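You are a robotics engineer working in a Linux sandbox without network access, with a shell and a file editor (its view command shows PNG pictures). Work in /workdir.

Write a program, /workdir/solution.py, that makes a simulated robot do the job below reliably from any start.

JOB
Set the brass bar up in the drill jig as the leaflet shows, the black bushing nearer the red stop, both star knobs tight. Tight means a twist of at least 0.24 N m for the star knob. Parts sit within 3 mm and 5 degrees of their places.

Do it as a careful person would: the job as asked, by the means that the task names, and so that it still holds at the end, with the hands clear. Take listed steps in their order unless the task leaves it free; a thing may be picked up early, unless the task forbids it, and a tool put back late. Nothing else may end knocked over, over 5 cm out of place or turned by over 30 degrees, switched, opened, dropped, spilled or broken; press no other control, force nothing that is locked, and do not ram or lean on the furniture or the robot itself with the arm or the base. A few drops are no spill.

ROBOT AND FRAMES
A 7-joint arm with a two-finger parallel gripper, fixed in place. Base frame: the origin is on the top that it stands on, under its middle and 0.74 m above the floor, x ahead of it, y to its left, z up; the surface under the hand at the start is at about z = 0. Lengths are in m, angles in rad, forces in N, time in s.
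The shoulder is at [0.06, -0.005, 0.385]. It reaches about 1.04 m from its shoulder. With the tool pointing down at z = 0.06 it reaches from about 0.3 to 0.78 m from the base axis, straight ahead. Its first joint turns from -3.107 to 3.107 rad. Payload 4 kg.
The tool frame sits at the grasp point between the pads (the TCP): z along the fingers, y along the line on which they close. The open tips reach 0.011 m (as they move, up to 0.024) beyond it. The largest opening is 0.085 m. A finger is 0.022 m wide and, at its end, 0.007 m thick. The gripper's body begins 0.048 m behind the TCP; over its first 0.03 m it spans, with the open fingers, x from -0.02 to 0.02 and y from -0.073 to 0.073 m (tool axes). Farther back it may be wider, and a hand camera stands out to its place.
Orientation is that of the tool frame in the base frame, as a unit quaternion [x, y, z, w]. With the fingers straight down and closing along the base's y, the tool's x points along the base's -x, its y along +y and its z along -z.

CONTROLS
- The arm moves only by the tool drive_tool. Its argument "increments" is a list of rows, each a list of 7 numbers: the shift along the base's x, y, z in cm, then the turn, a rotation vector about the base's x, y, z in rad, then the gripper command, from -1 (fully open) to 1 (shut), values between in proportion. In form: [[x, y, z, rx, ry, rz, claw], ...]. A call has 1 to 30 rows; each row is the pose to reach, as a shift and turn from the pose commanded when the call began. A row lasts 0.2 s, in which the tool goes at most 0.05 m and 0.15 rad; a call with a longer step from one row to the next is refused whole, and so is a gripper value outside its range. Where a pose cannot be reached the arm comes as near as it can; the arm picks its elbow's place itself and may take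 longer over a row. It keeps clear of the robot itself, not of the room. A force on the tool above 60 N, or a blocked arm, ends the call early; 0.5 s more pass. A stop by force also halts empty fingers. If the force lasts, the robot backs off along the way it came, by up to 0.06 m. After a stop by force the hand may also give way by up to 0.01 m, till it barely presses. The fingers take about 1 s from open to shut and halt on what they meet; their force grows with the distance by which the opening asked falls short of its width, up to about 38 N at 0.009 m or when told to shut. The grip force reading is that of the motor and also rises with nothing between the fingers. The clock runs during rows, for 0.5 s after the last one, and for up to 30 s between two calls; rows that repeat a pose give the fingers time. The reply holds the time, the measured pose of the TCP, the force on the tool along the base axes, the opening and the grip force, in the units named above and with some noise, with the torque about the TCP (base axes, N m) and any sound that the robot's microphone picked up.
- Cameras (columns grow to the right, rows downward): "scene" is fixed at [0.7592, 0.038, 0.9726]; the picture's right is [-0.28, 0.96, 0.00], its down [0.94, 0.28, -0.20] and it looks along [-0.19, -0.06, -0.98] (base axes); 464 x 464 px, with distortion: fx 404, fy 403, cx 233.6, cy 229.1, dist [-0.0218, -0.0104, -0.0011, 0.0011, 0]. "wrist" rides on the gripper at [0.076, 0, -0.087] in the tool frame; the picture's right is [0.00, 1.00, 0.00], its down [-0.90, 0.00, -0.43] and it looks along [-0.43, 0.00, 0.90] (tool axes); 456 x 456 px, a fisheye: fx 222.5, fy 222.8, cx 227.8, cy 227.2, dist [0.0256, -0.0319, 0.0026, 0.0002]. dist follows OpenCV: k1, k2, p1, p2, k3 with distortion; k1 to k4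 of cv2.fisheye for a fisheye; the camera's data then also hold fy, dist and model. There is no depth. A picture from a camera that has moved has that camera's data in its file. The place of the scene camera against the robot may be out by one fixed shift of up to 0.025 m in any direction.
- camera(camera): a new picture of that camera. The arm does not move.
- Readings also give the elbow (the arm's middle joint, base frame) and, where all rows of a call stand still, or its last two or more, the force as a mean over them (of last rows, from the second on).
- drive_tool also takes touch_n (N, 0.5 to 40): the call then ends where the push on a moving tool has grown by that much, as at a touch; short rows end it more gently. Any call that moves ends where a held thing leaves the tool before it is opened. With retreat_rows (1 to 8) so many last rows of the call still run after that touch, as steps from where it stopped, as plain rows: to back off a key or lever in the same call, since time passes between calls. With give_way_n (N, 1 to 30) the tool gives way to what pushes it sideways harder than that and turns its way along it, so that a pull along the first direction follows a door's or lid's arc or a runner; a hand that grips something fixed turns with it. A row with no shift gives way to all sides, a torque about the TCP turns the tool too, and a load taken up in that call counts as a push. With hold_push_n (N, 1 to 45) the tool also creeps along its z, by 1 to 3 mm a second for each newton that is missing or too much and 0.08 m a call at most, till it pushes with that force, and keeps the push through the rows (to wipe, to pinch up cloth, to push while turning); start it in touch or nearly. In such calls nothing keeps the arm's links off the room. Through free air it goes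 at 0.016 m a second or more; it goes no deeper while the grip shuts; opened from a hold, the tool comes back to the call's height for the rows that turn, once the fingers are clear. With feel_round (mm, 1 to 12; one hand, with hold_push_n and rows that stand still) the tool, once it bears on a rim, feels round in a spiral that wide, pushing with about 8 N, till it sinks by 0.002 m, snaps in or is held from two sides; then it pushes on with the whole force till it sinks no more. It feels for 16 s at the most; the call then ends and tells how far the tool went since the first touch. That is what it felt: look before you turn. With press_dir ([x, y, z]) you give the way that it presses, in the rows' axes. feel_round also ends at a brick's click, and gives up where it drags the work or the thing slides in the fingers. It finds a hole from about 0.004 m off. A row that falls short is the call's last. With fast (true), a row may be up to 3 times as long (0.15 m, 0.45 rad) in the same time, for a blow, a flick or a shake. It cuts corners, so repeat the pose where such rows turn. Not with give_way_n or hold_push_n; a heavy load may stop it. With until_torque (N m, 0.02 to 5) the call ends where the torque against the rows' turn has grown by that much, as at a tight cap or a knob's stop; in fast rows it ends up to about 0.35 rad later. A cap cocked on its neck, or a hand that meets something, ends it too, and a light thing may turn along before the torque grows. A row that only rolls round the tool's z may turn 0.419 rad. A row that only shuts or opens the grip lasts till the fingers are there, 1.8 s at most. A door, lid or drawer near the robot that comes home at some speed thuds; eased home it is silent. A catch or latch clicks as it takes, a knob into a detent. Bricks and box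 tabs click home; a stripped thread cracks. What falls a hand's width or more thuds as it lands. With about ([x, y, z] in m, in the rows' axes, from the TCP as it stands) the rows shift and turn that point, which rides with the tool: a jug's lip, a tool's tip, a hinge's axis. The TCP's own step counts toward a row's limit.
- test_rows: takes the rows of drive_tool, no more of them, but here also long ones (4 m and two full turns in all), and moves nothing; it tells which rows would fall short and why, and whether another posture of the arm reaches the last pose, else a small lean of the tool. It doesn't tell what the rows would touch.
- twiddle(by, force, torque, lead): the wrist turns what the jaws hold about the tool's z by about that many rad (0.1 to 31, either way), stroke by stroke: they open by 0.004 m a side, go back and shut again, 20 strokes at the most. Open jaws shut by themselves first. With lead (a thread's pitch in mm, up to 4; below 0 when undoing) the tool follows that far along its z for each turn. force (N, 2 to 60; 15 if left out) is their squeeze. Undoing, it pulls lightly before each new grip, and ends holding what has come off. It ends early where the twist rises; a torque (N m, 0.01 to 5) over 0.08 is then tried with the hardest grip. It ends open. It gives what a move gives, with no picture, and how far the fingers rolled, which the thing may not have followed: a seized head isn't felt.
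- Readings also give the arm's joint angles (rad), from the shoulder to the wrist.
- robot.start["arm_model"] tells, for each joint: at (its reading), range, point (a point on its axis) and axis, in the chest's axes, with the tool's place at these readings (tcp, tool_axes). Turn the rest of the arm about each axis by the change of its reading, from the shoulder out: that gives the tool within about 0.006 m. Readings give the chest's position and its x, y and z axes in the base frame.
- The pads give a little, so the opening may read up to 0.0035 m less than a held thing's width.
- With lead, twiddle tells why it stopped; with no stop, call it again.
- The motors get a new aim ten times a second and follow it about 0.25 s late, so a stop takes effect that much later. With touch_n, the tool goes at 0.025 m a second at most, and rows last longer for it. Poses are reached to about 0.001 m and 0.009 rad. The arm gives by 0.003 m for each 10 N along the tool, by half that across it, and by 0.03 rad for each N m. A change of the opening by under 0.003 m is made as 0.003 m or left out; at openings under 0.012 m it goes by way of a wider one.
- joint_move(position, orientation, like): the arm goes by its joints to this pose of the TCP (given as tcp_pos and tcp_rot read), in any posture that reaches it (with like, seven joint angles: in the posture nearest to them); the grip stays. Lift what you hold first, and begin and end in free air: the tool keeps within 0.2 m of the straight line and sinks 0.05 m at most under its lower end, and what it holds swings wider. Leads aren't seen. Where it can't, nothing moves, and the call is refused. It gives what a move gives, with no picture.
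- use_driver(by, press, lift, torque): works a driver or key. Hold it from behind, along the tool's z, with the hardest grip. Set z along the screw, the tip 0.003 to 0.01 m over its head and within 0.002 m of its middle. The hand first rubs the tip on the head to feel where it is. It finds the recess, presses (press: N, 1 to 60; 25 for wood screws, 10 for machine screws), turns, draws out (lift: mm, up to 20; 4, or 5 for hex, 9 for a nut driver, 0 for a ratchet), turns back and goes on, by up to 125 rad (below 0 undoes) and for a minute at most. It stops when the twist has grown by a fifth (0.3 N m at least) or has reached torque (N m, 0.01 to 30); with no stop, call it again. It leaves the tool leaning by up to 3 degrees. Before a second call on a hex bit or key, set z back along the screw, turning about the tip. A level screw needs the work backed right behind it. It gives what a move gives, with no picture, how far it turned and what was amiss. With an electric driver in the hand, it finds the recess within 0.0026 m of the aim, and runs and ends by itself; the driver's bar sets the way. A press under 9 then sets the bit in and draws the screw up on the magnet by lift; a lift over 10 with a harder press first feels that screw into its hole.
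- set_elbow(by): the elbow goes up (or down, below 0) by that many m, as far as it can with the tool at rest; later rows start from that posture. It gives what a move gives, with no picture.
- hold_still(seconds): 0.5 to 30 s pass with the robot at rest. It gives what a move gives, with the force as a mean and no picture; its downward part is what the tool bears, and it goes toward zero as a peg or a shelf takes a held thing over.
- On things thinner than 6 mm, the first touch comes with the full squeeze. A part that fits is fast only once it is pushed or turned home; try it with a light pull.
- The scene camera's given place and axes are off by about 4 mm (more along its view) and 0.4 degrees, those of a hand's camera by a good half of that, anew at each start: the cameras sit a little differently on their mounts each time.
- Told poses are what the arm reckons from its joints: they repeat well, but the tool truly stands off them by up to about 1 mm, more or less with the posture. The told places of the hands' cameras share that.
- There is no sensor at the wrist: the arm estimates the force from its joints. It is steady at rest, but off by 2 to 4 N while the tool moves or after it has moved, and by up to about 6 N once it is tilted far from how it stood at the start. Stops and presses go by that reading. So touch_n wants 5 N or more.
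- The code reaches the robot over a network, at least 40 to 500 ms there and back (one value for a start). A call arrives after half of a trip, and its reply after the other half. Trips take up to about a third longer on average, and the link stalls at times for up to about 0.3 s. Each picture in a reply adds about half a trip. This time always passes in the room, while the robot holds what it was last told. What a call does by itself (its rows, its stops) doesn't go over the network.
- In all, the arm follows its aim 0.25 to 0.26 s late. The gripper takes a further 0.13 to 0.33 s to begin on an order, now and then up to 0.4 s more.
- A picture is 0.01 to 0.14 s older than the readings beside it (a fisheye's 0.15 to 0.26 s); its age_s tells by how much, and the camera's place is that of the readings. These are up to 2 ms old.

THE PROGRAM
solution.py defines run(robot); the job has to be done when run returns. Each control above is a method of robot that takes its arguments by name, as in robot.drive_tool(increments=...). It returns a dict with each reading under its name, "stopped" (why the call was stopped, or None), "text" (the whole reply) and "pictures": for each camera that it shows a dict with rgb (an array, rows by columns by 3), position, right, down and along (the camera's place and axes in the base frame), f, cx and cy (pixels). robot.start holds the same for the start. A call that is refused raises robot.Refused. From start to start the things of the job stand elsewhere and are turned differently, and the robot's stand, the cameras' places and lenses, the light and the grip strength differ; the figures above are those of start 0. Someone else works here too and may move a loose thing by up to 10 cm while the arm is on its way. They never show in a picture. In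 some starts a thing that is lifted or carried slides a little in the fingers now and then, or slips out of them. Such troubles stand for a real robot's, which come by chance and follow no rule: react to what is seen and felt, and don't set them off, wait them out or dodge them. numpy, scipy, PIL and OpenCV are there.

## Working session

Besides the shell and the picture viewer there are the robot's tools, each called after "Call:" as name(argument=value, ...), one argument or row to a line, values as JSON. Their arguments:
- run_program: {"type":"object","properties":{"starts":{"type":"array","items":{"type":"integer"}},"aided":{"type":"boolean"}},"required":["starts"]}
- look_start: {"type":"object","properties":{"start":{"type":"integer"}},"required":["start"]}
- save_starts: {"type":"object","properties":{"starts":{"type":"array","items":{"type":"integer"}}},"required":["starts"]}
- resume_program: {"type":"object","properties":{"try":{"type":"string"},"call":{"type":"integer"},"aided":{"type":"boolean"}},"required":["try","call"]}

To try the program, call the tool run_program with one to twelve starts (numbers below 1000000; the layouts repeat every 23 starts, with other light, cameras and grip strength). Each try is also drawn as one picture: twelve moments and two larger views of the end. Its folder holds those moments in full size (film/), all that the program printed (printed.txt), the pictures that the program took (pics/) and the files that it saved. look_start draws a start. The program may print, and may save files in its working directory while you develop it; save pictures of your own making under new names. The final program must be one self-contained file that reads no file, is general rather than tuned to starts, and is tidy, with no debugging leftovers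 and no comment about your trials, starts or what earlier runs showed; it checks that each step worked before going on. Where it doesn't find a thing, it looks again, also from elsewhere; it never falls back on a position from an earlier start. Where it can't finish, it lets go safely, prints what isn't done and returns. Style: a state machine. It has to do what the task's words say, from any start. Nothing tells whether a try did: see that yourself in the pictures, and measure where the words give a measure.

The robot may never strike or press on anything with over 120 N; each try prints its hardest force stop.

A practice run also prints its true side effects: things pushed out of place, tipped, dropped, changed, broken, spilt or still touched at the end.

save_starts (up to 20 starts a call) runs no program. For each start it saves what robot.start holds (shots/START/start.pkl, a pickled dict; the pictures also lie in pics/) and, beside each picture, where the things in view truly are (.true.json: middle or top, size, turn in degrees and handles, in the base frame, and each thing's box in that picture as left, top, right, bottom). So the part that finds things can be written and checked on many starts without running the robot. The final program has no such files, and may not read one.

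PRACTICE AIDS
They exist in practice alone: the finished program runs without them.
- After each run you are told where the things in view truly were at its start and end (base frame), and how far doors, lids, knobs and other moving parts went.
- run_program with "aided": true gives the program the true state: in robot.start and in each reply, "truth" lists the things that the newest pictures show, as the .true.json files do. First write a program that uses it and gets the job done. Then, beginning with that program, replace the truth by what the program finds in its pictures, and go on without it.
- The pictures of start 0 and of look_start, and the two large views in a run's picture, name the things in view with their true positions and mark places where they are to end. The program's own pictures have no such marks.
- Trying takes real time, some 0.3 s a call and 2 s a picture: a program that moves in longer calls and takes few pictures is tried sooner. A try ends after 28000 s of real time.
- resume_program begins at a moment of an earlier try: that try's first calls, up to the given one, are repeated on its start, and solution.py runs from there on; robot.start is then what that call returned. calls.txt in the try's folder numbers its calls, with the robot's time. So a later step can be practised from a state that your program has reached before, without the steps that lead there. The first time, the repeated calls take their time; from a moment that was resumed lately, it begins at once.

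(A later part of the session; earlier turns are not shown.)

```bash
cd /workdir && cat src/60_job.py
```

```text
# ---------------------------------------------------------------- the job

HOVER_GAP = 0.008       # between a held part and what it is to go onto, for the last look
TOUCH = 8.0             # N
DRAG = 0.024            # a round part rolls half as far as the fingers go on top of it
TIGHT = 0.45            # N m; the reading is rough, so this is well over what the job asks
PROBES = MM * np.vstack([(0, 0, 0), 2 * circle(6)[[0, 3, 1, 4, 2, 5]], (4, 0, 0), (-4, 0, 0)])
SLIDES = MM * np.arange(-10, 25, 2)     # by which a part may have sunk between the fingers
THREAD_PITCH = 1.25 * MM
THREAD_LENGTH = 7.5 * MM
MOST_TURN = 60          # rad, well over what the thread takes
SIXTH = np.pi / 3
STROKES = SIXTH * np.array([0.5, 1.5, 2.5])     # a knob that follows these looks different after
KNOB_CLEARANCE = 0.013  # by which the fingers open to go back round a knob
LEAST_SHARE = 0.15      # of a part's edges, to confirm that it is where it is expected
MOST_SETBACKS = 12      # for one seat
LEAFLET_ZONE, TUB_ZONE = (-0.05, 0.35, 0.27, 0.39), (0.58, 0.70, -0.02, 0.14)
PARTS_ZONE = (-0.35, 0.55, -0.3, 0.3)


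class Thread:
    """The hand's way round a stud. Angles count clockwise from where the knob was set on."""

    def __init__(self, knob, tool, drop):
        self.stud, self.drop = pose(knob[:3, 3]), max(0, drop)
        self.grasp = inverse(self.stud) @ tool
        self.angle = 0.0                # of the hand
        self.turned = 0.0               # in all strokes
        self.end = self.stroke = 0.0    # the hand's last angle, and the longest stroke up to it

    def tool(self, by, advance):
        """The tool's pose that much further round, with the knob turned on by the advance."""
        sunk = min(self.drop, (self.turned + advance) * THREAD_PITCH / (2 * np.pi))
        return self.stud @ flat_pose(0, 0, -sunk, -self.angle - by) @ self.grasp


class Job:
    """The state machine. Each state is a method that returns the next state, or None at the end."""

    def __init__(self, robot):
        self.robot, self.site = robot, Site(robot)
        self.arm = self.site.arm
        self.wide_views = []
        self.seat = self.part = self.plan = self.thread = None
        self.seated_tool = None     # the tool's pose when the held part is home
        self.grasped = None         # the held part's pose in the tool frame when it was taken
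        self.unseen_at = None       # where a part was last not made out from above it
        self.lost = set()           # the kinds of which a part has gone since it was seen
        self.searches = {}          # for each kind of part, the places left to look for one
        self.setbacks = self.misses = 0

    def run(self):
        state = self.find_jig
        while state:
            log("--", state.__name__)
            try:
                state = state()
            except (Trouble, self.robot.Refused) as trouble:
                print(f"{state.__name__}: {trouble}")
                log("TROUBLE", trouble)
                self.setbacks += 1
                if state == self.give_up:
                    break
                state = self.recover if self.setbacks <= MOST_SETBACKS else self.give_up
        for seat in self.empty_seats():
            print(f"Not done: the {seat.name} is not in place.")

    def empty_seats(self):
        return [seat for seat in SEATS if all(part.seat is not seat for part in self.site.parts)]

    # ------------------------------------------------------------ getting to know the bench

    def find_jig(self):
        """Looks from where the hand is, then higher up with the wrist rolled, then from elsewhere."""
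        arm, site = self.arm, self.site
        here, view = np.array((*arm.pose[:2, 3], 0.36)), site.look()
        tools = [hand_pose(place, -EZ, turn(roll * EZ) @ place)
                 for place in (here, (0.5, 0, 0.36), (0.35, -0.3, 0.36), (0.4, 0.25, 0.36))
                 for roll in (0, 2, -2)]
        while True:
            jig, share = find_jig(view)
            log("jig found", round(share, 2))
            if share > 0.3:
                site.board, site.jig, self.wide_views = jig, jig, [view]
                return self.find_furniture
            self.rise_to(0.36)
            while tools and not site.travel(tools[0], site.room(), 0.02):
                tools.pop(0)
            if not tools:
                print("The jig is nowhere to be seen.")
                return None
            view = site.look()
            tools.pop(0)

    def rise_to(self, height):
        if self.arm.pose[2, 3] < height - 0.005:
            self.arm.move(shifted(self.arm.aim, (height - self.arm.pose[2, 3]) * EZ))

    def find_furniture(self):
        site = self.site
        self.rise_to(0.33)
        for target in ((0.47, 0.05, 0.01), (0.3, 0.1, 0.01), (0.08, 0.12, 0.01)):
            self.wide_views += site.look_at(apply(site.board, target), 0.42)
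        self.place_furniture()
        site.unknown = 0.045
        site.parts = [Part(PIN, site.board @ pose(np.array((*PIN_SOCKET, BOARD_TOP)) * MM), certain=True)]
        return self.calibrate_camera

    def place_furniture(self):
        """Fits the leaflet and the tub. Where one is not made out, its whole zone is kept clear of."""
        site = self.site
        site.furniture = NO_SOLIDS
        for shape, zone in ((LEAFLET, LEAFLET_ZONE), (TUB, TUB_ZONE)):
            others = JIG.body.at(site.jig) + STAND + site.furniture
            place, share = find_standing(shape, site.board, zone, self.wide_views, others)
            log("furniture", fmt(inverse(site.board) @ place), round(share, 2))
            corners = [site.board @ pose((x, y, 0)) for x in zone[:2] for y in zone[2:]]
            for place in [place] if share > LEAST_SHARE else corners:
                site.furniture += shape.body.at(place)
        site.mat = mat_hue(site.board, self.wide_views, JIG.body.at(site.jig) + STAND)

    def calibrate_camera(self):
        site, views = self.site, []
        middle = apply(site.jig, (0, 0, 0.046))
        side = -1 if wrist_roll(self.arm.pose) < 0 else 1
        for distance, roll in ((0.24, 0.7), (0.18, 2.3), (0.15, 1.3), (0.15, -0.7), (0.18, -2.3)):
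            views += site.look_at(middle, distance, views[-2:], roll=side * roll)
        start, _ = search(JIG, site.jig @ spins(360)[[0, 1, -1]], grid(0.012, 0.001), views)[0]
        correction, jig = calibrate(JIG, start, views)
        log("calibration", fmt(correction), fmt(jig), round(fit(JIG, jig, views)[1], 2))
        if len(views) < 3 or fit(JIG, jig, views)[1] < 0.3:
            raise Trouble("the jig does not look as expected from close by")
        site.parts[0].place = jig @ inverse(site.board) @ site.parts[0].place
        site.correction, site.board, site.jig = correction, jig, jig
        for view in self.wide_views:
            view.pose = view.told @ correction
        self.place_furniture()
        return self.survey

    def survey(self):
        site, views = self.site, []
        site.open_hand()
        for x, y in ((-0.17, 0.09), (-0.17, -0.07), (0.14, -0.12), (0.38, -0.12), (0.4, 0.06), (0.14, 0.15)):
            views += site.look_at(apply(site.board, (x, y, 0.01)), 0.27)
        site.parts = site.seated() + site.loose(PIN)
        site.add_parts(views, site.board, PARTS_ZONE)
        site.remember("bench", views)
        site.unknown = 0
        site.remember("jig", self.watch_jig())
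        return self.choose

    # ------------------------------------------------------------ finding the next part

    def choose(self):
        site, empty = self.site, self.empty_seats()
        if not empty:
            return self.finish
        if empty[0] is not self.seat:
            self.seat, self.setbacks = empty[0], 0
            log("==", self.seat.name)
        self.lost = set(filter(site.lacks, self.lost))
        if self.lost:
            self.part = next((part for part in site.loose() if part.kind in self.lost and not part.is_real), None)
            return self.inspect if self.part else self.compare
        kind = self.seat.kind
        self.part = max(site.loose(kind), default=None, key=lambda part: (site.is_on_jig(part), part.merit))
        if self.part:
            return self.inspect
        doubtful = [part for part in site.loose() if part.kind in lookalikes(kind) and not part.inspected]
        self.part = min(doubtful, key=lambda part: part.merit, default=None)
        return self.inspect if self.part else self.search

    def forget(self, part, last_place):
        """Drops a part from what is known. If it really was there, it is sought from there."""
        self.site.parts.remove(part)
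        if part.is_real:
            self.lost.add(part.kind)
            self.plan_search(part.kind, last_place)

    def plan_search(self, kind, origin):
        """Lists the places to look for a missing part, from where it was last outward."""
        site = self.site
        places = apply(site.board, lattice(-0.32, 0.48, -0.24, 0.24, 0.16).reshape(-1, 3))
        places = places[(site.furniture + STAND).distance(places + 0.01 * EZ) > 0]
        places = np.vstack([origin * (1, 1, 0), places])
        self.searches[kind] = sorted(places, key=lambda place: np.linalg.norm(place - origin))

    def compare(self):
        """Looks for a lost part by what has changed on the bench."""
        site, kind = self.site, self.lost.pop()
        self.rise_to(0.13)
        site.open_hand()
        finder = site.finder(site.repeat_views(), sort=ChangeFinder)
        part = finder.find(kind, site.board, PARTS_ZONE, site.parts)
        if part and not site.is_mirage(part):
            site.parts.append(part)
        return self.choose

    def search(self):
        site, kind = self.site, self.seat.kind
        if kind not in self.searches:
            self.plan_search(kind, apply(site.board, (0.15, 0, 0)))
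        if not self.searches[kind]:
            print(f"The {kind.name} is nowhere to be seen.")
            return self.give_up
        site.open_hand()
        spot = self.searches[kind].pop(0)
        views = site.look_round(spot + (site.floor().tops(spot[None])[0] + 0.01) * EZ, 0.21)
        if views:
            site.add_parts_near(views, spot, 0.13)
        return self.choose

    def watch_jig(self):
        """Views of the jig from two sides, by which its place is brought up to date."""
        site = self.site
        site.open_hand()
        for distance in (0.15, 0.26):
            views = site.look_round(apply(site.jig, (0, 0, 0.105)), distance)
            if views and site.refit_jig(views):
                return views
        jig, share = max((find_jig(view, on_board=False) for view in views),
                         key=lambda result: result[1], default=(None, 0))
        if share < 0.28:
            raise Trouble("the jig is not to be seen")
        site.move_jig(jig)
        return views

    def inspect(self):
        site, part = self.site, self.part
        site.open_hand()
        views = site.look_round(part.middle, 0.15 + part.kind.radius / 2, part)
        if not views:
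            self.forget(part, part.middle)
            raise Trouble(f"found no place from which to see the {part.kind.name}")
        found = self.recognise(part, views)
        if not found:
            log("gone")
            self.forget(part, part.middle)
            site.add_parts_near(views, part.middle, 0.13)
            return self.choose
        found.place, found.inspected, found.certain = found.kind.squared_up(found.place), True, part.certain
        self.part = site.parts[site.parts.index(part)] = found
        self.update_neighbours(views)
        if found.kind is not self.seat.kind or self.lost:
            return self.choose
        if np.linalg.norm(found.middle - part.middle) > 0.015:
            raise Trouble(f"the {part.kind.name} is not where it seemed to be")
        if found.kind is not KNOB and self.is_home(found.place):
            return self.check_seat
        return self.plan_grasp

    def recognise(self, part, views):
        """What close views show where the part was last seen, or None."""
        finder, kind = self.site.finder(views, part), part.kind
        if kind is not PIN:
            kinds = [kind] if part.certain else [other for other in lookalikes(kind) if other is not PIN]
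            found = finder.identify(kinds, part.middle, part)
        elif part.place[2, 2] ** 2 > 0.98:      # it mirrors what is round it, and may be in a socket
            found = finder.refine(PIN, PIN.levelled(part.place), views, FLAT)
        else:
            found = finder.settle(finder.refine(PIN, part.place, views), views)
        log("inspect", found.kind.name, fmt(inverse(self.site.board) @ found.place), round(found.share, 2), round(found.merit, 2), off(found))
        if found.merit > Finder.LEAST_MERIT or part.certain and found.share > LEAST_SHARE:
            return found
        return None

    def update_neighbours(self, views):
        site = self.site
        for other in site.loose():
            if other is not self.part and np.linalg.norm(other.middle - self.part.middle) < 0.13:
                finder = site.finder(views, other)
                found = finder.settle(finder.refine(other.kind, other.place, views), views)
                if found.merit > max(Finder.LEAST_MERIT, 0.7 * other.merit) and other.kind is not PIN:
                    other.place = found.place
        site.add_parts_near(views, self.part.middle, 0.09)

    def is_home(self, place, raised=0.0):
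        """Whether a part with this place sits in the present seat, or at most so much above."""
        kind, home = self.seat.kind, self.site.jig @ self.seat.place
        height = np.clip(place[2, 3] - home[2, 3], 0, raised)
        distance, angle = kind.offset(place, shifted(home, height * EZ))
        if kind is KNOB:
            angle = angle_between(place[:3, 2], EZ)
        log("home?", round(distance * 1000, 1), round(np.degrees(angle), 1), round(height * 1000, 1))
        return distance < 0.0025 and angle < 0.075

    # ------------------------------------------------------------ planning

    def seat_goal(self):
        seat = self.seat
        return Goal(self.site.jig @ seat.place, seat.depth + HOVER_GAP,
                    0.2 if seat.kind is KNOB else 0.65, seat)

    def staging_goals(self):
        """Lists of places to set the part down for a new grip: upright first, then other ways."""
        kind = self.part.kind
        spots = list(self.site.free_spots(self.part))
        spots = (spots[self.setbacks % 3:] or spots)[:2]
        rests = list(kind.rests)
        if kind in (BLACK_BUSHING, GOLD_BUSHING):       # too low on its head to be laid down flat
            rests.insert(-1, kind.resting(turn(np.radians(TOPPLING))))
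        for rest in rests:
            headings = spins(1 if kind.is_round and abs(rest[2, 2]) > 0.99 else 8)
            places = [pose(spot) @ heading @ rest for spot in spots for heading in headings]
< truncated lines 307-357 >
...tool) * 1000, arm.force, str(arm.stopped)[:30])
                if arm.stopped:
                    arm.move(shifted(arm.aim, -1.5 * MM * EZ))
                arm.move(shifted(arm.aim, way), stride=0.003, touch_n=20)
                log("dragged", difference(arm.pose, tool) * 1000, arm.force, str(arm.stopped)[:30])
                arm.move(shifted(arm.aim, 0.04 * EZ), stride=0.004)
                part.place = shifted(part.place, way / 2)
                return self.inspect
        return self.survey

    def pick(self):
        arm, site, part, taking = self.arm, self.site, self.part, self.plan.taking
        arm.set_opening(taking.opening)
        if not site.travel(taking.hover, site.room(), 0, taking.joints):
            raise Trouble(f"found no way to the {part.kind.name}")
        grasp = inverse(part.place) @ taking.tool
        self.confirm_place(part)
        arm.move(part.place @ grasp, touch_n=TOUCH)
        log("at grasp", difference(arm.pose, part.place @ grasp) * 1000, str(arm.stopped)[:30], arm.force)
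        if np.linalg.norm((arm.pose - part.place @ grasp)[:3, 3]) > 0.003:
            arm.move(taking.hover)
            raise Trouble(f"the fingers met something on the way to the {part.kind.name}")
        self.grasped = inverse(arm.pose) @ part.place
        arm.set_opening(0)
        log("closed", arm.opening, arm.reply["grip_force"], arm.force)
        if abs(arm.opening - self.plan.grip.width) > 0.0035:
            if arm.opening < 0.003:
                self.forget(part, part.middle)
                site.mirages.append(part)
            arm.set_opening(taking.opening)
            arm.move(taking.hover)
            raise Trouble(f"the fingers did not close on the {part.kind.name}")
        site.load, site.held, part.certain = part, self.grasped, part.kind is PIN
        if part.kind is KNOB and self.is_home(part.place, THREAD_LENGTH):
            self.seated_tool = shifted(arm.aim, (self.plan.goal.place - part.place)[2, 3] * EZ)
            return self.start_thread
        return self.lift

    def confirm_place(self, part):
        """A last look from above. Where that shows too little, a second inspection has to do."""
        place, share = fit(part.kind.shape, part.place, [self.site.look()], self.site.screens(part),
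                           firmness([0.003, 0.003, 0.0001, 0.001, 0.001, 0.02]))
        log("hover", difference(place, part.place) * 1000, round(share, 2))
        if share > LEAST_SHARE and part.kind.offset(place, part.place)[0] < 0.004:
            part.place = part.kind.nearest_twin(place, part.place)
        elif self.unseen_at is None or np.linalg.norm(self.unseen_at - part.middle) > 0.003:
            self.unseen_at = part.middle
            raise Trouble(f"the {part.kind.name} is not seen where it was")

    def lift(self):
        arm, taking = self.arm, self.plan.taking
        arm.move(shifted(arm.aim, 0.02 * EZ), stride=0.005, touch_n=25)
        log("lift", arm.opening, arm.force, arm.stopped)
        self.site.check_move()
        arm.move(shifted(arm.aim, 0.6 * (taking.hover - taking.tool)[:3, 3]))
        self.site.check_move()
        return self.carry

    def is_holding(self):
        return self.arm.claw > 0.9 and self.arm.opening > self.plan.grip.width - 0.005

    def look_at_load(self):
        """A new view, by which the held part's pose is brought up to date; it may have slid."""
        site, kind, view = self.site, self.part.kind, self.site.look()
        if not self.is_holding():
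            raise Trouble(f"the {kind.name} has slipped out")
        tool = self.arm.pose
        start, down = tool @ self.grasped, unit(tool[:3, 1] * tool[2, 1] - EZ)
        prior = firmness([0.0003, 0.001, 0.0002, 0.004, 0.003, 0.004], tool[:3, :3])
        place, share = fit(kind.shape, start, [view], prior=prior)
        slides = search(kind.shape, [shifted(start, by * down) for by in SLIDES],
                        np.outer((-0.5 * MM, 0.5 * MM), down), [view])
        slid, slid_share = max((fit(kind.shape, slide, [view], prior=prior) for slide, _ in slides[:3]),
                               key=lambda result: result[1])
        if slid_share > max(2 * share, LEAST_SHARE):
            log("slid", difference(slid, start) * 1000, round(share, 2), round(slid_share, 2))
            place = slid
            self.grasped = inverse(tool) @ slid
        site.held = inverse(tool) @ kind.nearest_twin(place, start)
        log("held", difference(site.held, self.grasped) * 1000, round(share, 2), self.arm.opening, off(Part(kind, place)))
        return view

    def carry(self):
        site, leaving = self.site, self.plan.leaving
        room = site.room()
        if not any(site.travel(shifted(leaving.hover, rise * EZ), room, 0, leaving.joints)
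                   for rise in (0.022, 0.01, 0)):
            self.misses += 1
            raise Trouble(f"found no way to carry the {self.part.kind.name}")
        return self.align if self.plan.goal.seat else self.set_down

    def set_down(self):
        arm, site, plan = self.arm, self.site, self.plan
        self.look_at_load()
        tool = self.part.kind.nearest_twin(plan.goal.place, arm.pose @ site.held) @ inverse(site.held)
        arm.move(shifted(tool, 0.015 * EZ), touch_n=TOUCH)
        if not arm.stopped:
            arm.move(shifted(tool, -0.003 * EZ), stride=0.0015, touch_n=TOUCH)
        log("set down", difference(arm.pose, tool) * 1000, arm.force, str(arm.stopped)[:30])
        if not self.is_holding() or arm.pose[2, 3] - tool[2, 3] > 0.025:
            raise Trouble(f"the {self.part.kind.name} did not get down to the bench")
        self.let_go()
        self.setbacks += 1
        return self.inspect if self.setbacks <= MOST_SETBACKS else self.give_up

    def let_go(self):
        arm, site = self.arm, self.site
        if site.load:
            site.load.place = arm.pose @ site.held
            arm.set_opening(self.plan.leaving.opening)
        site.load = None
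        arm.move(shifted(arm.aim, 0.045 * EZ), stride=0.008)

    # ------------------------------------------------------------ putting in

    def align(self):
        """Brings the part over its seat, with both in the same picture."""
        arm, site, seat = self.arm, self.site, self.seat
        for _ in range(5):
            if not site.refit_jig([self.look_at_load()]):
                self.watch_jig()
                self.setbacks += 1
                return self.plan_leaving
            home = seat.kind.nearest_twin(site.jig @ seat.place, arm.pose @ site.held)
            self.seated_tool = home @ inverse(site.held)
            hover = shifted(self.seated_tool, (seat.depth + HOVER_GAP) * EZ)
            step = difference(hover, arm.pose)
            log("step", step * 1000)
            if np.linalg.norm(step[:3]) < 2 * MM and np.linalg.norm(step[3:]) < 0.02:
                return self.insert
            arm.move(hover, touch_n=TOUCH)
        self.misses += 1
        raise Trouble(f"the {seat.kind.name} does not come to rest over its seat")

    def insert(self):
        """Lowers the part till it bears. If that is on a rim, tries again a little to the side."""
        arm, seat = self.arm, self.seat
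        slack = 1.8 * MM + (THREAD_LENGTH + MM) * (seat.kind is KNOB)
        level = hand_pose((0, 0, 0), -EZ, np.cross(arm.pose[:3, 1], -EZ))
        for aside in apply(level, PROBES):
            tool = shifted(self.seated_tool, aside)
            arm.move(shifted(tool, (seat.depth + 0.006) * EZ), touch_n=TOUCH)
            for force in (TOUCH, 2 * TOUCH):
                arm.move(shifted(tool, -0.003 * force / TOUCH * EZ), stride=0.0015, touch_n=force)
                log("down", (aside * 1000).round(1), difference(arm.pose, tool) * 1000, arm.force, str(arm.stopped)[:20], arm.opening)
                if not self.is_holding():
                    raise Trouble(f"the {seat.kind.name} has slipped out")
                short = arm.pose[2, 3] - tool[2, 3]
                if short < slack:
                    self.seated_tool = tool
                    return self.start_thread if seat.kind is KNOB else self.release
                if short > min(seat.depth - 2.5 * MM, 8.5 * MM):
                    break
            else:       # it has entered its seat, but has slid in the fingers or sticks
                self.let_go()
                self.setbacks += 1
                return self.inspect
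            arm.move(shifted(arm.aim, 0.009 * EZ))
        self.misses += 1
        raise Trouble(f"the {seat.kind.name} does not go into its seat")

    def release(self):
        self.let_go()
        return self.check_seat

    def check_seat(self):
        """Makes sure from two sides that the part sits in its seat, and does not just lie on it."""
        site, part, views = self.site, self.part, self.watch_jig()
        finder, home = site.finder(views, part), site.jig @ self.seat.place
        start = pose(home[:3, 3], part.place[:3, :3]) if part.kind is KNOB else home
        seated = finder.refine(part.kind, start, views, SEATED)
        cocked = finder.cocked_near(part.kind, start, views)
        log("seated", round(seated.share, 2), round(cocked.share, 2), off(seated))
        if seated.share < max(LEAST_SHARE, 0.7 * cocked.share) or not self.is_home(seated.place):
            part.place = cocked.place
            raise Trouble(f"the {part.kind.name} is not seen in its seat")
        part.place, part.seat = seated.place if part.kind is KNOB else home, self.seat
        site.remember("jig", views)
        return self.choose

    # ------------------------------------------------------------ screwing a knob down

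    def start_thread(self):
        """Finds how far the hand can go round the stud, and makes a first stroke without letting go."""
        arm, site = self.arm, self.site
        self.part.place, site.load = arm.aim @ site.held, None
        self.thread = thread = Thread(self.part.place, arm.aim, arm.pose[2, 3] - self.seated_tool[2, 3])
        room = Room(arm.kinematics, site.obstacles(self.part), self.plan.grip.width + KNOB_CLEARANCE)
        behind, thread.end = (room.free_turn(lambda angle: thread.tool(sense * angle, np.inf), arm.joints)
                              for sense in (-1, 1))
        thread.stroke = max((angle for angle in STROKES if angle <= behind + thread.end), default=0)
        log("window", round(behind, 1), round(thread.end, 1), round(thread.drop * 1000, 1))
        if not thread.stroke:
            raise Trouble("there is no room to turn the star knob")
        self.turn_knob(thread.end, 0.14)
        return self.run_down

    def run_down(self):
        if self.thread.turned > MOST_TURN:
            self.let_go()
            raise Trouble("the star knob does not come tight")
        held_back = self.stroke(self.thread.stroke, self.plan.grip.width - 0.004, 0.14)
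        return self.draw_tight if held_back else self.run_down

    def draw_tight(self):
        """It is tight when, twice running, it withstands the full grip or the set twist."""
        tight = all(self.stroke(STROKES[0], 0, 0.03) for _ in range(2))
        return self.release if tight else self.run_down

    def stroke(self, angle, opening, stride):
        """Takes a new grip and turns; True if the knob held back."""
        arm, thread = self.arm, self.thread
        back = thread.angle + angle - thread.end
        if back > 0:
            thread.angle -= arm.sweep(lambda by: thread.tool(-by, 0), back, 0.14)
            self.site.check_move()
        arm.set_opening(opening)
        if abs(arm.opening - self.plan.grip.width) > 0.0035:
            self.let_go()
            raise Trouble("the star knob is not between the fingers")
        return self.turn_knob(angle, stride)

    def turn_knob(self, angle, stride):
        """Turns, lets go and looks; True if the twist rose or the knob stayed behind the fingers."""
        arm, site, thread, knob = self.arm, self.site, self.thread, self.part
        before = thread.tool(0, 0)
        done = arm.sweep(lambda by: thread.tool(by, by), angle, stride, until_torque=TIGHT)
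        twist_rose = arm.stopped is not None
        torque = arm.reply["ft_torque"][2]
        thread.angle, thread.turned = thread.angle + done, thread.turned + done
        arm.set_opening(self.plan.grip.width + KNOB_CLEARANCE)
        followed = thread.tool(0, 0) @ inverse(before) @ knob.place
        view, screens = site.look(), site.screens(knob)
        prior = firmness([0.001, 0.001, 0.0001, 0.002, 0.002, 0.2])
        starts = search(KNOB.shape, followed @ spins(72)[:12], grid(0.002, 0.001), [view], screens)
        knob.place, share = max((fit(KNOB.shape, start, [view], screens, prior) for start, _ in starts[:4]),
                                key=lambda result: result[1])
        lag = KNOB.offset(knob.place, followed)[1]
        log("stroke", round(done, 2), round(thread.turned, 1), "lag", round(np.degrees(lag)), round(share, 2), "tz", torque, twist_rose, "yaw", round(np.degrees(np.arctan2(knob.place[1, 0], knob.place[0, 0])) % 60), [t["yaw"] % 60 for t in TRUTH[0] if t["name"] == "star knob" and np.linalg.norm(t["centre"] - knob.middle) < 0.01], off(knob))
        return twist_rose or lag > SIXTH / 4

    # ------------------------------------------------------------ setbacks and endings

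    def recover(self):
        arm, site = self.arm, self.site
        if site.mat is None or site.unknown:
            site.jig, site.furniture, site.unknown = None, NO_SOLIDS, 0.28
            return self.find_jig
        if site.load and not self.is_holding():
            part, site.load = site.load, None
            last_place = apply(arm.pose @ site.held, part.kind.middle)
            if np.linalg.norm((last_place - part.middle)[:2]) > 0.02:
                part.certain = True
                self.forget(part, last_place)
        if site.room().gap(arm.pose) < 0.02 or arm.stopped:
            arm.move(shifted(arm.aim, 0.03 * EZ), stride=0.008, touch_n=25)
        return self.plan_leaving if site.load else self.choose

    def give_up(self):
        """Lowers what is in the hand till it bears, lets go, and draws the hand away."""
        arm, site = self.arm, self.site
        if site.load:
            arm.move(shifted(arm.aim, -(arm.pose @ site.held)[2, 3] * EZ - 0.02 * EZ), touch_n=TOUCH)
            self.let_go()
        arm.move(shifted(arm.aim, 0.06 * EZ), touch_n=25)

    def finish(self):
        """Draws the hand away and takes a last look at every part."""
        site = self.site
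        views = self.watch_jig()
        for part in site.seated():
            self.seat = part.seat
            place, share = fit(part.kind.shape, part.place, views, site.screens(part), SEATED)
            log("final", part.seat.name, round(share, 2))
            if not self.is_home(place):
                print(f"The {part.seat.name} seems to have shifted.")
        self.arm.move(shifted(self.arm.aim, 0.05 * EZ))


def run(robot):
    Job(robot).run()
```

```bash
cd /workdir && sed -n 296,366p src/60_job.py; cat src/55_site.py
```

```text
    def staging_goals(self):
        """Lists of places to set the part down for a new grip: upright first, then other ways."""
        kind = self.part.kind
        spots = list(self.site.free_spots(self.part))
        spots = (spots[self.setbacks % 3:] or spots)[:2]
        rests = list(kind.rests)
        if kind in (BLACK_BUSHING, GOLD_BUSHING):       # too low on its head to be laid down flat
            rests.insert(-1, kind.resting(turn(np.radians(TOPPLING))))
        for rest in rests:
            headings = spins(1 if kind.is_round and abs(rest[2, 2]) > 0.99 else 8)
            places = [pose(spot) @ heading @ rest for spot in spots for heading in headings]
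            yield [Goal(place) for place in places
                   if kind is BAR or place[:3, 2] @ unit(place[:3, 3] * (1, 1, 0)) < 0.2]

    def plan_grasp(self):
        part = self.part
        planner = GraspPlanner(self.arm.kinematics, self.site.obstacles(part))
        roll = 2.5 * np.sin(2 * self.setbacks) if self.setbacks else wrist_roll(self.arm.pose)
        grips = GRIPS[part.kind]
        self.plan = planner.plan(part, [self.seat_goal()], grips, roll, 4)
        for goals in self.staging_goals():
            self.plan = self.plan or planner.plan(part, goals, grips, roll, 8)
        if not self.plan:
            print(f"There is no room to take the {part.kind.name}.")
            self.setbacks += 2
            return self.drag if self.setbacks <= MOST_SETBACKS else self.give_up
        self.misses = 0
        log("plan", round(self.plan.cost, 2), "direct" if self.plan.goal.seat else fmt(inverse(self.site.board) @ self.plan.goal.place), "open", round(self.plan.taking.opening, 3), "tilts", np.degrees([tool_tilt(self.plan.taking.tool), tool_tilt(self.plan.leaving.tool)]), "grip", fmt(inverse(self.plan.grip.tool)))
        return self.pick

    def plan_leaving(self):
        """Finds a new way to leave the part, as it now sits in the hand."""
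        site, plan = self.site, self.plan
        planner = GraspPlanner(self.arm.kinematics, site.obstacles())
        plan.grip = Grip(inverse(site.held), plan.grip.width)
        direct = [self.seat_goal()] if plan.goal.seat and self.misses < 2 else []
        for goals in (direct, *self.staging_goals()):
            found = [(planner.leaving(self.part.kind, plan.grip, goal, wrist_roll(self.arm.pose)), goal)
                     for goal in goals]
            found = [(leaving, goal) for leaving, goal in found if leaving]
            if found:
                plan.leaving, plan.goal = min(found, key=lambda entry: entry[0].cost)
                return self.carry
        raise Trouble(f"found no way to put the {self.part.kind.name} down")

    # ------------------------------------------------------------ taking and carrying

    def drag(self):
        """Presses the shut fingers on a part that is hemmed in, and draws it into the open."""
        arm, site, part = self.arm, self.site, self.part
        arm.set_opening(0)
        room, things = Room(arm.kinematics, site.obstacles(part), 0), site.things(part)
        skin = apply(part.place, part.kind.skin)
        height = part.body.tops(part.middle + 0.005 * circle(4)).max()
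        top = np.array((*part.middle[:2], height + fingertip(0)))
        ways = sorted(DRAG * circle(24), key=lambda way: -things.gap(skin + way))
        for way, side in product(ways[:5], (1, -1)):
            tool = hand_pose(top - 2 * MM * unit(way), -EZ, side * way)
            if (min(room.gap(tool), room.gap(shifted(tool, way))) > LEAST_GAP
                    and site.travel(shifted(tool, 0.025 * EZ), site.room(), 0)):
                arm.move(shifted(tool, -0.003 * EZ), stride=0.0015, touch_n=TOUCH)
                log("drag", way * 1000, difference(arm.pose, tool) * 1000, arm.force, str(arm.stopped)[:30])
                if arm.stopped:
                    arm.move(shifted(arm.aim, -1.5 * MM * EZ))
                arm.move(shifted(arm.aim, way), stride=0.003, touch_n=20)
                log("dragged", difference(arm.pose, tool) * 1000, arm.force, str(arm.stopped)[:30])
                arm.move(shifted(arm.aim, 0.04 * EZ), stride=0.004)
                part.place = shifted(part.place, way / 2)
                return self.inspect
        return self.survey



# ---------------------------------------------------------------- the workplace

class Site:
    """What is known of the bench, and the arm's ways of moving and looking there."""

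    def __init__(self, robot):
        self.robot, self.arm = robot, Arm(robot)
        self.correction = np.eye(4)         # from the camera's told place to its true one
        self.camera_shift = (apply(self.arm.pose, CAMERA_MOUNT[:3, 3])
                             - robot.start["pictures"]["wrist"]["position"])
        self.board = self.jig = self.mat = None
        self.furniture = NO_SOLIDS
        self.unknown = 0.28                 # the height up to which things not yet seen may stand
        self.parts = []
        self.memories = {}                  # views of the bench and of the jig, with the parts in them
        self.mirages = []                   # what looked like a part, where the fingers found none
        self.load = None                    # the part in the hand
        self.held = None                    # its pose in the tool frame

    def loose(self, kind=None):
        return [part for part in self.parts if not part.seat and kind in (None, part.kind)]

    def seated(self):
        return [part for part in self.parts if part.seat]

    def lacks(self, kind):
        return (sum(part.kind is kind and part.is_real for part in self.parts)
                < sum(seat.kind is kind for seat in SEATS))

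    def is_on_jig(self, part):
        return JIG.body.at(self.jig).tops(apply(part.place, part.kind.skin)).any()

    def bodies(self, parts, without=None):
        return sum((part.body for part in parts if part not in (without, self.load)), NO_SOLIDS)

    def floor(self, without=None):
        """The board, the jig and what is seated in it."""
        return KIT_BOARD.body.at(self.board) + JIG.body.at(self.jig) + self.bodies(self.seated(), without)

    def screens(self, without=None):
        """All that may stand between the camera and a part."""
        return (self.floor(without) + self.bodies(self.loose(), without)
                + (self.furniture + STAND).grown(6 * MM))

    def things(self, without):
        """All that rises above the board."""
        return JIG.body.at(self.jig) + self.furniture + STAND + self.bodies(self.parts, without)

    def obstacles(self, without=None):
        solids = BENCH.grown(self.unknown)
        if self.jig is None:
            return solids
        return solids + self.floor(without) + (self.furniture + self.bodies(self.loose(), without)).grown(2 * MM)

    def room(self):
        load = apply(self.held, self.load.kind.skin) if self.load else None
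        return Room(self.arm.kinematics, self.obstacles(), self.arm.opening, load)

    def finder(self, views, without=None, sort=Finder):
        return sort(views, self.mat, self.floor(without), self.screens(without))

    def check_move(self):
        if self.arm.stopped:
            raise Trouble(f"a move was stopped: {self.arm.stopped}")

    def travel(self, tool, room, margin, near=None):
        """Goes to a tool pose through free air; False if there is no room there or no way."""
        joints = room.posture(tool, margin, near)
        way = joints is not None and room.route(self.arm.joints, joints)
        for posture in way or []:
            try:
                self.arm.swing(posture, tool if posture is joints else None)
            except self.robot.Refused:
                return False
            self.check_move()
        return bool(way)

    def open_hand(self):
        """Opens the fingers fully, higher up if there is no room for that here."""
        arm = self.arm
        if arm.claw > -1:
            if Room(arm.kinematics, self.obstacles(), FULL_OPENING).gap(arm.pose) < 0.005:
                arm.move(shifted(arm.aim, 0.05 * EZ), touch_n=25)
            arm.set_opening(FULL_OPENING)

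    def look(self):
        self.arm.rest()
        picture = self.robot.camera(camera="wrist")["pictures"]["wrist"]
        picture = {**picture, "position": picture["position"] + self.camera_shift}
        return View(picture, self.correction, self.arm)

    def look_at(self, target, distance, earlier=(), without=None, roll=None):
        """A list with one view of the target from a new side, or none if there is no such place."""
        room, screens = self.room(), self.screens(without)
        around = target + 0.012 * np.vstack([circle(4), EZ])
        around = around[screens.distance(around) > MM]
        wish = (wrist_roll(self.arm.pose), 0.15) if roll is None else (roll, 1.0)
        for tool in vantages(target, distance, [view.eye for view in earlier], *wish):
            if (self.arm.kinematics.in_reach(tool)
                    and screens.hide(around, apply(tool, CAMERA_MOUNT[:3, 3])).sum() <= 1
                    and self.travel(tool, room, 0.022)):
                return [self.look()]
        return []

    def look_round(self, target, distance, without=None):
        """Views of the target from two sides."""
        views = self.look_at(target, distance, (), without)
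        return views and views + self.look_at(target, distance, views, without)

    def remember(self, name, views):
        self.memories[name] = views, [Part(part.kind, part.place.copy()) for part in self.parts]

    def repeat_views(self):
        """Takes the remembered views again."""
        repeated = []
        for views, parts in self.memories.values():
            gone, come = (
                self.bodies([part for part in these if not part.is_among(those, 0.004)]).grown(4 * MM)
                for these, those in ((parts, self.parts), (self.parts, parts)))
            for earlier in views:
                if self.travel(earlier.tool, self.room(), 0.005, earlier.joints):
                    repeated.append(RepeatedView(self.look(), earlier, gone, come))
        return repeated

    def add_parts(self, views, frame, zone):
        """Adds the loose parts in a zone that are not known yet."""
        kinds = [kind for kind in GRIPS if kind is not PIN or not any(p.kind is PIN for p in self.parts)]
        found = self.finder(views).find_all(kinds, frame, zone)
        log("found", [(p.kind.name[:5], round(p.share, 2), round(p.merit, 2), off(p)) for p in found])
        self.parts += [part for part in found if not self.is_mirage(part)]

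    def is_mirage(self, part):
        """Whether a find may be the board's label, or is where the fingers have found nothing."""
        if part.kind is PIN and not part.certain and LABEL.at(self.board).gap(part.middle[None]) < 0.004:
            return True
        return part.merit < 0.35 and part.is_among([m for m in self.mirages if m.kind is part.kind], 0.015)

    def add_parts_near(self, views, spot, reach):
        self.add_parts(views, pose(spot * (1, 1, 0)), (-reach, reach, -reach, reach))

    def refit_jig(self, views):
        """Follows the jig if it has shifted; False if the views do not show it near its place."""
        screens = self.bodies(self.parts)
        if self.load:
            screens += self.load.kind.shape.body.at(self.arm.pose @ self.held)
        jig, share = fit(JIG, self.jig, views, screens, FLAT, WIDE_FIT)
        log("jig", difference(jig, self.jig) * 1000, round(share, 2))
        if share > 0.25:
            self.move_jig(jig)
        return share > 0.25

    def move_jig(self, jig):
        for part in self.seated():
            part.place = jig @ inverse(self.jig) @ part.place
        self.jig = jig

    def free_spots(self, part):
        """Level places with room round them where the part can be set down, the handiest first."""
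        points = apply(self.board, lattice(-0.2, 0.44, -0.2, 0.2, 0.02).reshape(-1, 3))
        floor = self.floor()
        tops = np.array([floor.tops(points + by) for by in circle(8) * (part.kind.radius + 0.008)])
        points[:, 2] = tops[0]
        room = self.things(part).distance(points + 0.015 * EZ) - part.kind.radius
        costs = (3 * np.abs(np.linalg.norm(points, axis=1) - 0.52) + 10 * np.maximum(0, 0.1 - room)
                 + 0.5 * np.linalg.norm(points - part.middle, axis=1))
        costs[(np.ptp(tops, axis=0) > MM) | (room < 0.025)] = np.inf
        while np.isfinite(costs).any():
            spot = points[costs.argmin()]
            costs[np.linalg.norm(points - spot, axis=1) < 0.08] = np.inf
            yield spot
```

```bash
cd /workdir && cat src/25_kinds.py src/50_plan.py
```

```text
def spins(count):
    return np.array([flat_pose(0, 0, 0, 2 * np.pi * i / count) for i in range(count)])


@dataclass
class Hold:
    """Two opposite faces or lines of a part that the pads can pinch. Sizes are in mm."""
    width: float
    middle: tuple           # of the touched patch, half way between the pads
    half_size: tuple        # of that patch: across and along the part's z
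    yaw: float = 0.0        # 0 closes along the part's y
    cost: float = 0.0
    deepest: float = 9      # how far the fingertips may reach past the middle


@dataclass(eq=False)
class Kind:
    """A sort of part. Its z axis points up when it is in its seat, or runs along the bar."""
    name: str
    colour: str
    shape: Shape
    symmetries: np.ndarray  # the turns that leave it looking the same
    holds: list
    leans: list             # the rotation vectors in degrees at which it can rest on a top
    rolls: bool = True      # whether it rests at any turn about its z axis

    @cached_property
    def middle(self):
        return (self.shape.corners.min(axis=0) + self.shape.corners.max(axis=0)) / 2

    @cached_property
    def radius(self):
        return np.linalg.norm(self.shape.corners - self.middle, axis=1).max()

    @cached_property
    def skin(self):
        """Some points that cover its outside."""
        return np.vstack([self.shape.corners, self.shape.points[::5]])

    @property
    def is_round(self):
        return len(self.symmetries) >= 24

    def resting(self, rotation):
        """Its pose with this rotation, lying on z = 0 with its middle over the origin."""
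        x, y, _ = rotation @ self.middle
        return pose((-x, -y, -(self.shape.corners @ rotation[2]).min()), rotation)

    @cached_property
    def rests(self):
        return [self.resting(turn(np.radians(lean))) for lean in self.leans]

    @cached_property
    def guesses(self):
        """For each rest, its poses at all the headings that look different."""
        count = 12 * int(self.radius / 0.011 + 1)
        guesses = []
        for rest in self.rests:
            turned = spins(count) @ rest
            period = next((i for i in range(1, count) if self.offset(turned[i], rest)[1] < 0.01), count)
            guesses.append(turned[:period])
        return guesses

    @cached_property
    def attitudes(self):
        """Poses with its middle at the origin: those at rest, and between them ones at any slant."""
        step = np.clip(0.009 / self.radius, 0.2, 0.5)
        kept = np.vstack(self.guesses)[:, :3, :3]
        for rotation in Rotation.random(2000, 0).as_matrix():
            traces = np.einsum("aij,bij->ab", kept, rotation @ self.symmetries[:, :3, :3])
            if traces.max() < 1 + 2 * np.cos(step):
                kept = np.vstack([kept, [rotation]])
        return np.array([pose(-rotation @ self.middle, rotation) for rotation in kept])

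    def levelled(self, place):
        """The place, turned about the part's middle into the nearest of its rests."""
        turns = np.vstack([self.symmetries, spins(360)]) if self.rolls else self.symmetries
        ups = np.vstack([(rest @ turns)[:, 2, :3] for rest in self.rests]) @ place[:3, :3].T
        up = ups[ups[:, 2].argmax()]
        rotation = turn(unit(np.cross(up, EZ)) * angle_between(up, EZ)) @ place[:3, :3]
        return pose(apply(place, self.middle) - rotation @ self.middle, rotation)

    def nearest_twin(self, place, wanted):
        """Of the poses that look the same as the place, the one turned least from the wanted."""
        twins = place @ self.symmetries
        twin = twins[np.einsum("nij,ij->n", twins[:, :3, :3], wanted[:3, :3]).argmax()]
        if self.is_round:
            twin = twin @ flat_pose(0, 0, 0, difference(wanted, twin)[3:] @ twin[:3, 2])
        return twin

    def squared_up(self, place):
        """The same place, with a round part spun so that its y axis is level."""
        if not self.is_round or abs(place[2, 2]) > 0.999:
            return place
        return place @ flat_pose(0, 0, 0, np.arctan2(place[2, 1], place[2, 0]))

    def offset(self, place, wanted):
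        """How far its middle is from where it is wanted, and by what angle it is turned."""
        twin = self.nearest_twin(place, wanted)
        return (np.linalg.norm(apply(twin, self.middle) - apply(wanted, self.middle)),
                np.linalg.norm(difference(twin, wanted)[3:]))


def either_way_up(turns, height):
    return np.vstack([turns, turns @ pose((0, 0, height * MM), turn(np.pi * EY))])


UPRIGHT, LYING, TOPPLING, UPSIDE_DOWN = (0, 0, 0), (0, 90, 0), (0, 110, 0), (0, 180, 0)
VEE = Kind("vee block", "grey", vee_shape(), spins(2),
           [Hold(44, (0, 0, 19), (10, 9)), Hold(24, (0, 0, 11), (20, 8), np.pi / 2, 0.3)],
           [UPRIGHT, LYING, (90, 0, 0), UPSIDE_DOWN], rolls=False)
PIN = Kind("stop pin", "grey", Shape(1.5).cylinder(0, 0, 4.9, 0.5, 55.5), either_way_up(spins(24), 56),
           [Hold(10, (0, 0, 46), (0, 8))], [UPRIGHT, LYING])
BAR = Kind("brass bar", "brass", Shape(2.5).cylinder(0, 0, 9.8, 0.2, 119.8), either_way_up(spins(24), 120),
           [Hold(20, (0, 0, 60), (0, 11)), Hold(20, (0, 0, 80), (0, 11), 0, 0.4)], [LYING])
PLATE = Kind("bushing plate", "blue", plate_shape(), either_way_up(spins(2), 10),
             [Hold(58, (0, 0, 5), (11, 5), np.pi / 2)], [UPRIGHT], rolls=False)
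BLACK_BUSHING, GOLD_BUSHING = (
    Kind(f"{name} drill bushing", colour, bushing_shape(bore), spins(24),
         [Hold(20, (0, 0, 16), (0, 6))], [UPRIGHT, LYING, (0, 72, 0), UPSIDE_DOWN])
    for name, colour, bore in (("black", "grey", 3.05), ("gold", "brass", 3.45)))
KNOB = Kind("star knob", "grey", knob_shape(), spins(6),
            [Hold(32, (0, 0, 20), (0, 4.4), yaw, deepest=4.5) for yaw in (0, np.pi / 2)],
            [UPRIGHT, LYING, (90, 0, 0), (0, 63, 0), (63, 0, 0), UPSIDE_DOWN])


@dataclass(eq=False)
class Seat:
    """Where a part belongs in the jig's frame, and how far it goes down to get there."""
    name: str
    kind: Kind
    place: np.ndarray
    depth: float


def seat(name, kind, position, depth, lean=UPRIGHT):
    return Seat(name, kind, pose(np.array(position) * MM, turn(np.radians(lean))), depth * MM)


SEATS = [
    seat("vee block by the red stop", VEE, (-45, 0, BASE_TOP), DOWEL_TOP - BASE_TOP),
    seat("vee block by the pin", VEE, (45, 0, BASE_TOP), DOWEL_TOP - BASE_TOP),
    seat("stop pin", PIN, (66.6, 0, BASE_TOP - 14), 14),
    seat("brass bar", BAR, (-60, 0, 54.1), 24, LYING),
    seat("bushing plate", PLATE, (0, 0, POST_TOP), STUD_TOP - POST_TOP),
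    seat("black bushing", BLACK_BUSHING, (-15, 0, POST_TOP), 10),
    seat("gold bushing", GOLD_BUSHING, (15, 0, POST_TOP), 10),
    seat("first star knob", KNOB, (0, 38, PLATE_TOP), STUD_TOP - PLATE_TOP),
    seat("second star knob", KNOB, (0, -38, PLATE_TOP), STUD_TOP - PLATE_TOP),
]


@dataclass(eq=False)
class Part:
    kind: Kind
    place: np.ndarray       # in the base frame, as last seen
    share: float = 0.0      # of its edges that were found there
    merit: float = 0.0      # that share, weighed by how well its colour suits
    seat: Seat = None
    inspected: bool = False     # seen from close by
    certain: bool = False       # known to be there by more than its colour and edges

    @property
    def middle(self):
        return apply(self.place, self.kind.middle)

    @property
    def body(self):
        return self.kind.shape.body.at(self.place)

    @property
    def is_real(self):
        return bool(self.seat) or self.certain or self.inspected or self.merit > 0.25

    def is_among(self, parts, within):
        return any(np.linalg.norm(self.middle - part.middle) < within for part in parts)


# ---------------------------------------------------------------- planning views and grasps

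APPROACH = 0.045        # length of the straight move down to a part
LEAST_GAP = 1 * MM
STEEPEST = 1.15         # rad that the hand may lean
PAD_HALF_WIDTH, PAD_LENGTH = 11, 24


def tool_tilt(tool):
    return np.arccos(np.clip(-tool[..., 2, 2], -1, 1))


def wrist_roll(tool):
    """The angle from the direction away from the arm's base to the camera's side of the hand."""
    x, y = (tool[..., :2, 3] - 0.3 * tool[..., :2, 2]).T
    closing_x, closing_y = tool[..., :2, 1].T
    return np.arctan2(closing_x * x + closing_y * y, closing_x * y - closing_y * x)


def vantages(target, distance, earlier, roll, firmly):
    """Tool poses that show the target from another side than the earlier eyes, the best first.
    They keep near the given roll of the wrist, the more so the larger `firmly` is."""
    leans = [np.zeros(3)] + [tilt * axis for tilt in (0.3, 0.6) for axis in circle(6)]
    sights = unit(np.array([(0, 0.1, 1), (0.45, -0.1, 1), (-0.45, -0.1, 1), (0, -0.45, 1)]))
    options = []
    for side in circle(12):
        for lean in leans:
            tool = pose(target, turn(lean) @ hand_pose(target, -EZ, side)[:3, :3])
            camera = tool @ CAMERA_MOUNT
            effort = firmly * abs(wrist_roll(tool) - roll) + 0.4 * tool_tilt(tool)
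            for back in -sights @ camera[:3, :3].T:
                cost = effort + 3 * (angle_between(back, EZ) - min(0.5, 0.1 / distance)) ** 2
                cost += sum(3 * max(0, 0.75 - angle_between(back, eye - target)) for eye in earlier)
                options += [(cost + 2 * (far - 1), tool, target + far * distance * back - camera[:3, 3])
                            for far in (1, 1.25, 1.55, 2)]
    options.sort(key=lambda option: option[0])
    return (shifted(tool, by) for _, tool, by in options)


@dataclass(eq=False)
class Grip:
    """A way to hold a part: the tool's pose in the part's frame."""
    tool: np.ndarray
    width: float
    cost: float = 0.0


def grips(kind):
    """The ways to pinch a kind of part, leaving out those that its symmetries give."""
    found = []
    for hold in kind.holds:
        frame = flat_pose(*np.array(hold.middle) * MM, hold.yaw)
        across, along = (np.linspace(-half, half, 9) for half in hold.half_size)
        patch = np.stack(np.meshgrid(across, [0], along), axis=-1).reshape(-1, 3)
        reaches = [reach for reach in (9, 6.5, 4.5, 3.5, 2, 0.5, -1, -3) if reach <= hold.deepest]
        for pitch, aside, reach in product(range(-180, 180, 5), (0, -5, 5), reaches):
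            rotation = turn(np.radians(pitch) * EY) @ np.diag([-1.0, 1.0, -1.0])
            x, _, z = (patch @ rotation).T
            share = np.mean((np.abs(x - aside) < PAD_HALF_WIDTH + 0.1)
                            & (z < reach) & (z > reach - PAD_LENGTH))
            past = reach + min(np.ptp(z) / 2, 6)        # by which the pads pass the touched line
            if share >= 0.4 and past >= 2:
                tcp = np.array([aside * MM, 0, reach * MM - fingertip(hold.width * MM)])
                cost = (hold.cost + 2 * (1 - share) ** 2 + 0.06 * abs(aside) + 0.6 * max(0, 3.5 - past)
                        + 0.02 * (hold.deepest - reach) + 0.02 * (pitch % 10))
                found.append(Grip(frame @ pose(rotation @ tcp, rotation), hold.width * MM, cost))
    return found


@dataclass
class Landing:
    """The hand at a part that is taken or left, with the way there."""
    tool: np.ndarray
    opening: float
    hover: np.ndarray
    cost: float
    joints: np.ndarray = None       # at the hover


@dataclass
class Goal:
    """Where a part may be left, how far straight down it goes there, and the hand's most tilt."""
    place: np.ndarray
    rise: float = 0.025
    steepest: float = STEEPEST
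    seat: Seat = None


@dataclass
class Plan:
    grip: Grip
    taking: Landing
    leaving: Landing
    goal: Goal
    cost: float


class GraspPlanner:
    """Chooses one grip that works both where a part lies and where it is to go."""

    def __init__(self, kinematics, solids):
        self.kinematics, self.solids = kinematics, solids
        self.rooms = {}

    def room(self, opening):
        if opening not in self.rooms:
            self.rooms[opening] = Room(self.kinematics, self.solids, opening)
        return self.rooms[opening]

    def landing(self, tool, width, rise, ways):
        """A landing at this tool pose if the hand has room there and on one of the ways."""
        if self.room(width).gap(tool) < LEAST_GAP:
            return None
        found, pinched = [], apply(tool, [(0, 0, fingertip(width) - 0.006)])
        for spare, penalty in ((0.018, 0), (0.010, 0.15), (0.006, 0.4)):
            room = self.room(width + spare)
            if room.gap(tool) < LEAST_GAP:
                continue
            for way in ways:
                gaps = [room.gap(shifted(tool, way * up)) for up in np.linspace(0.005, rise, 4)]
                hover = shifted(tool, way * rise)
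                if min(gaps) >= LEAST_GAP and self.kinematics.in_reach(hover):
                    squeeze = 0.06 * max(0, 5 - min(gaps) / MM) ** 2 + 0.03 * max(0, 20 - gaps[-1] / MM)
                    blind = self.solids.hide(pinched, apply(hover, CAMERA_MOUNT[:3, 3]))[0]
                    found.append(Landing(tool, width + spare, hover, penalty + squeeze + 0.5 * blind))
                    if squeeze == 0:
                        return min(found, key=lambda landing: landing.cost)
        return min(found, key=lambda landing: landing.cost, default=None)

    def is_reachable(self, landing):
        room = self.room(landing.opening)
        landing.joints = room.posture(landing.hover, LEAST_GAP)
        return (landing.joints is not None
                and room.posture(landing.tool, LEAST_GAP, landing.joints) is not None)

    def options(self, place, symmetries, grip, roll, steepest):
        """The tool poses of one grip on a part at that place, and a first guess at their cost."""
        tools = place @ symmetries @ grip.tool
        tools = tools[(tool_tilt(tools) < steepest) & (np.abs(tools[:, 2, 1]) < 0.52)
                      & self.kinematics.in_reach(tools)]
        costs = 0.8 * tool_tilt(tools) ** 2 + 3 * tools[:, 2, 1] ** 2
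        costs += 0.05 * np.abs(wrist_roll(tools) - roll)
        return tools[costs.argsort()], np.sort(costs)

    def best_landing(self, options, width, rise, ways):
        """The cheapest of these tool poses that the arm can reach, with its whole cost."""
        best = None
        for tool, cost in zip(*options):
            if best and cost >= best.cost - 0.05:
                break
            landing = self.landing(tool, width, rise, ways(tool))
            if landing and (not best or cost + landing.cost < best.cost) and self.is_reachable(landing):
                landing.cost += cost
                best = landing
        return best

    def leaving(self, kind, grip, goal, roll):
        """The best landing that leaves a held part at the goal."""
        options = self.options(goal.place, kind.symmetries, grip, roll, goal.steepest)
        return self.best_landing(options, grip.width, goal.rise, lambda tool: [EZ])

    def plan(self, part, goals, grips, roll, limit):
        """The cheapest plan under the limit that brings the part to one of the goals, or None."""
        kind, ranked = part.kind, []
        for grip in grips:
            takes = self.options(part.place, kind.symmetries, grip, roll, STEEPEST)
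            for goal in goals if len(takes[1]) else []:
                leaves = self.options(goal.place, kind.symmetries, grip, 0, goal.steepest)
                if len(leaves[1]):
                    ranked.append((grip.cost + takes[1][0] + leaves[1][0], grip, takes, goal))
        best, takings = None, {}
        for least, grip, takes, goal in sorted(ranked, key=lambda entry: entry[0]):
            if least >= limit:
                break
            if grip not in takings:
                takings[grip] = self.best_landing(takes, grip.width, APPROACH,
                                                  lambda tool: [-tool[:3, 2], EZ])
            taking = takings[grip]
            leaving = taking and self.leaving(kind, grip, goal, 0)
            cost = grip.cost + taking.cost + leaving.cost if leaving else np.inf
            if cost < limit:
                best, limit = Plan(grip, taking, leaving, goal, cost), cost - 0.2
        return best


GRIPS = {kind: grips(kind) for kind in {seat.kind for seat in SEATS}}
```

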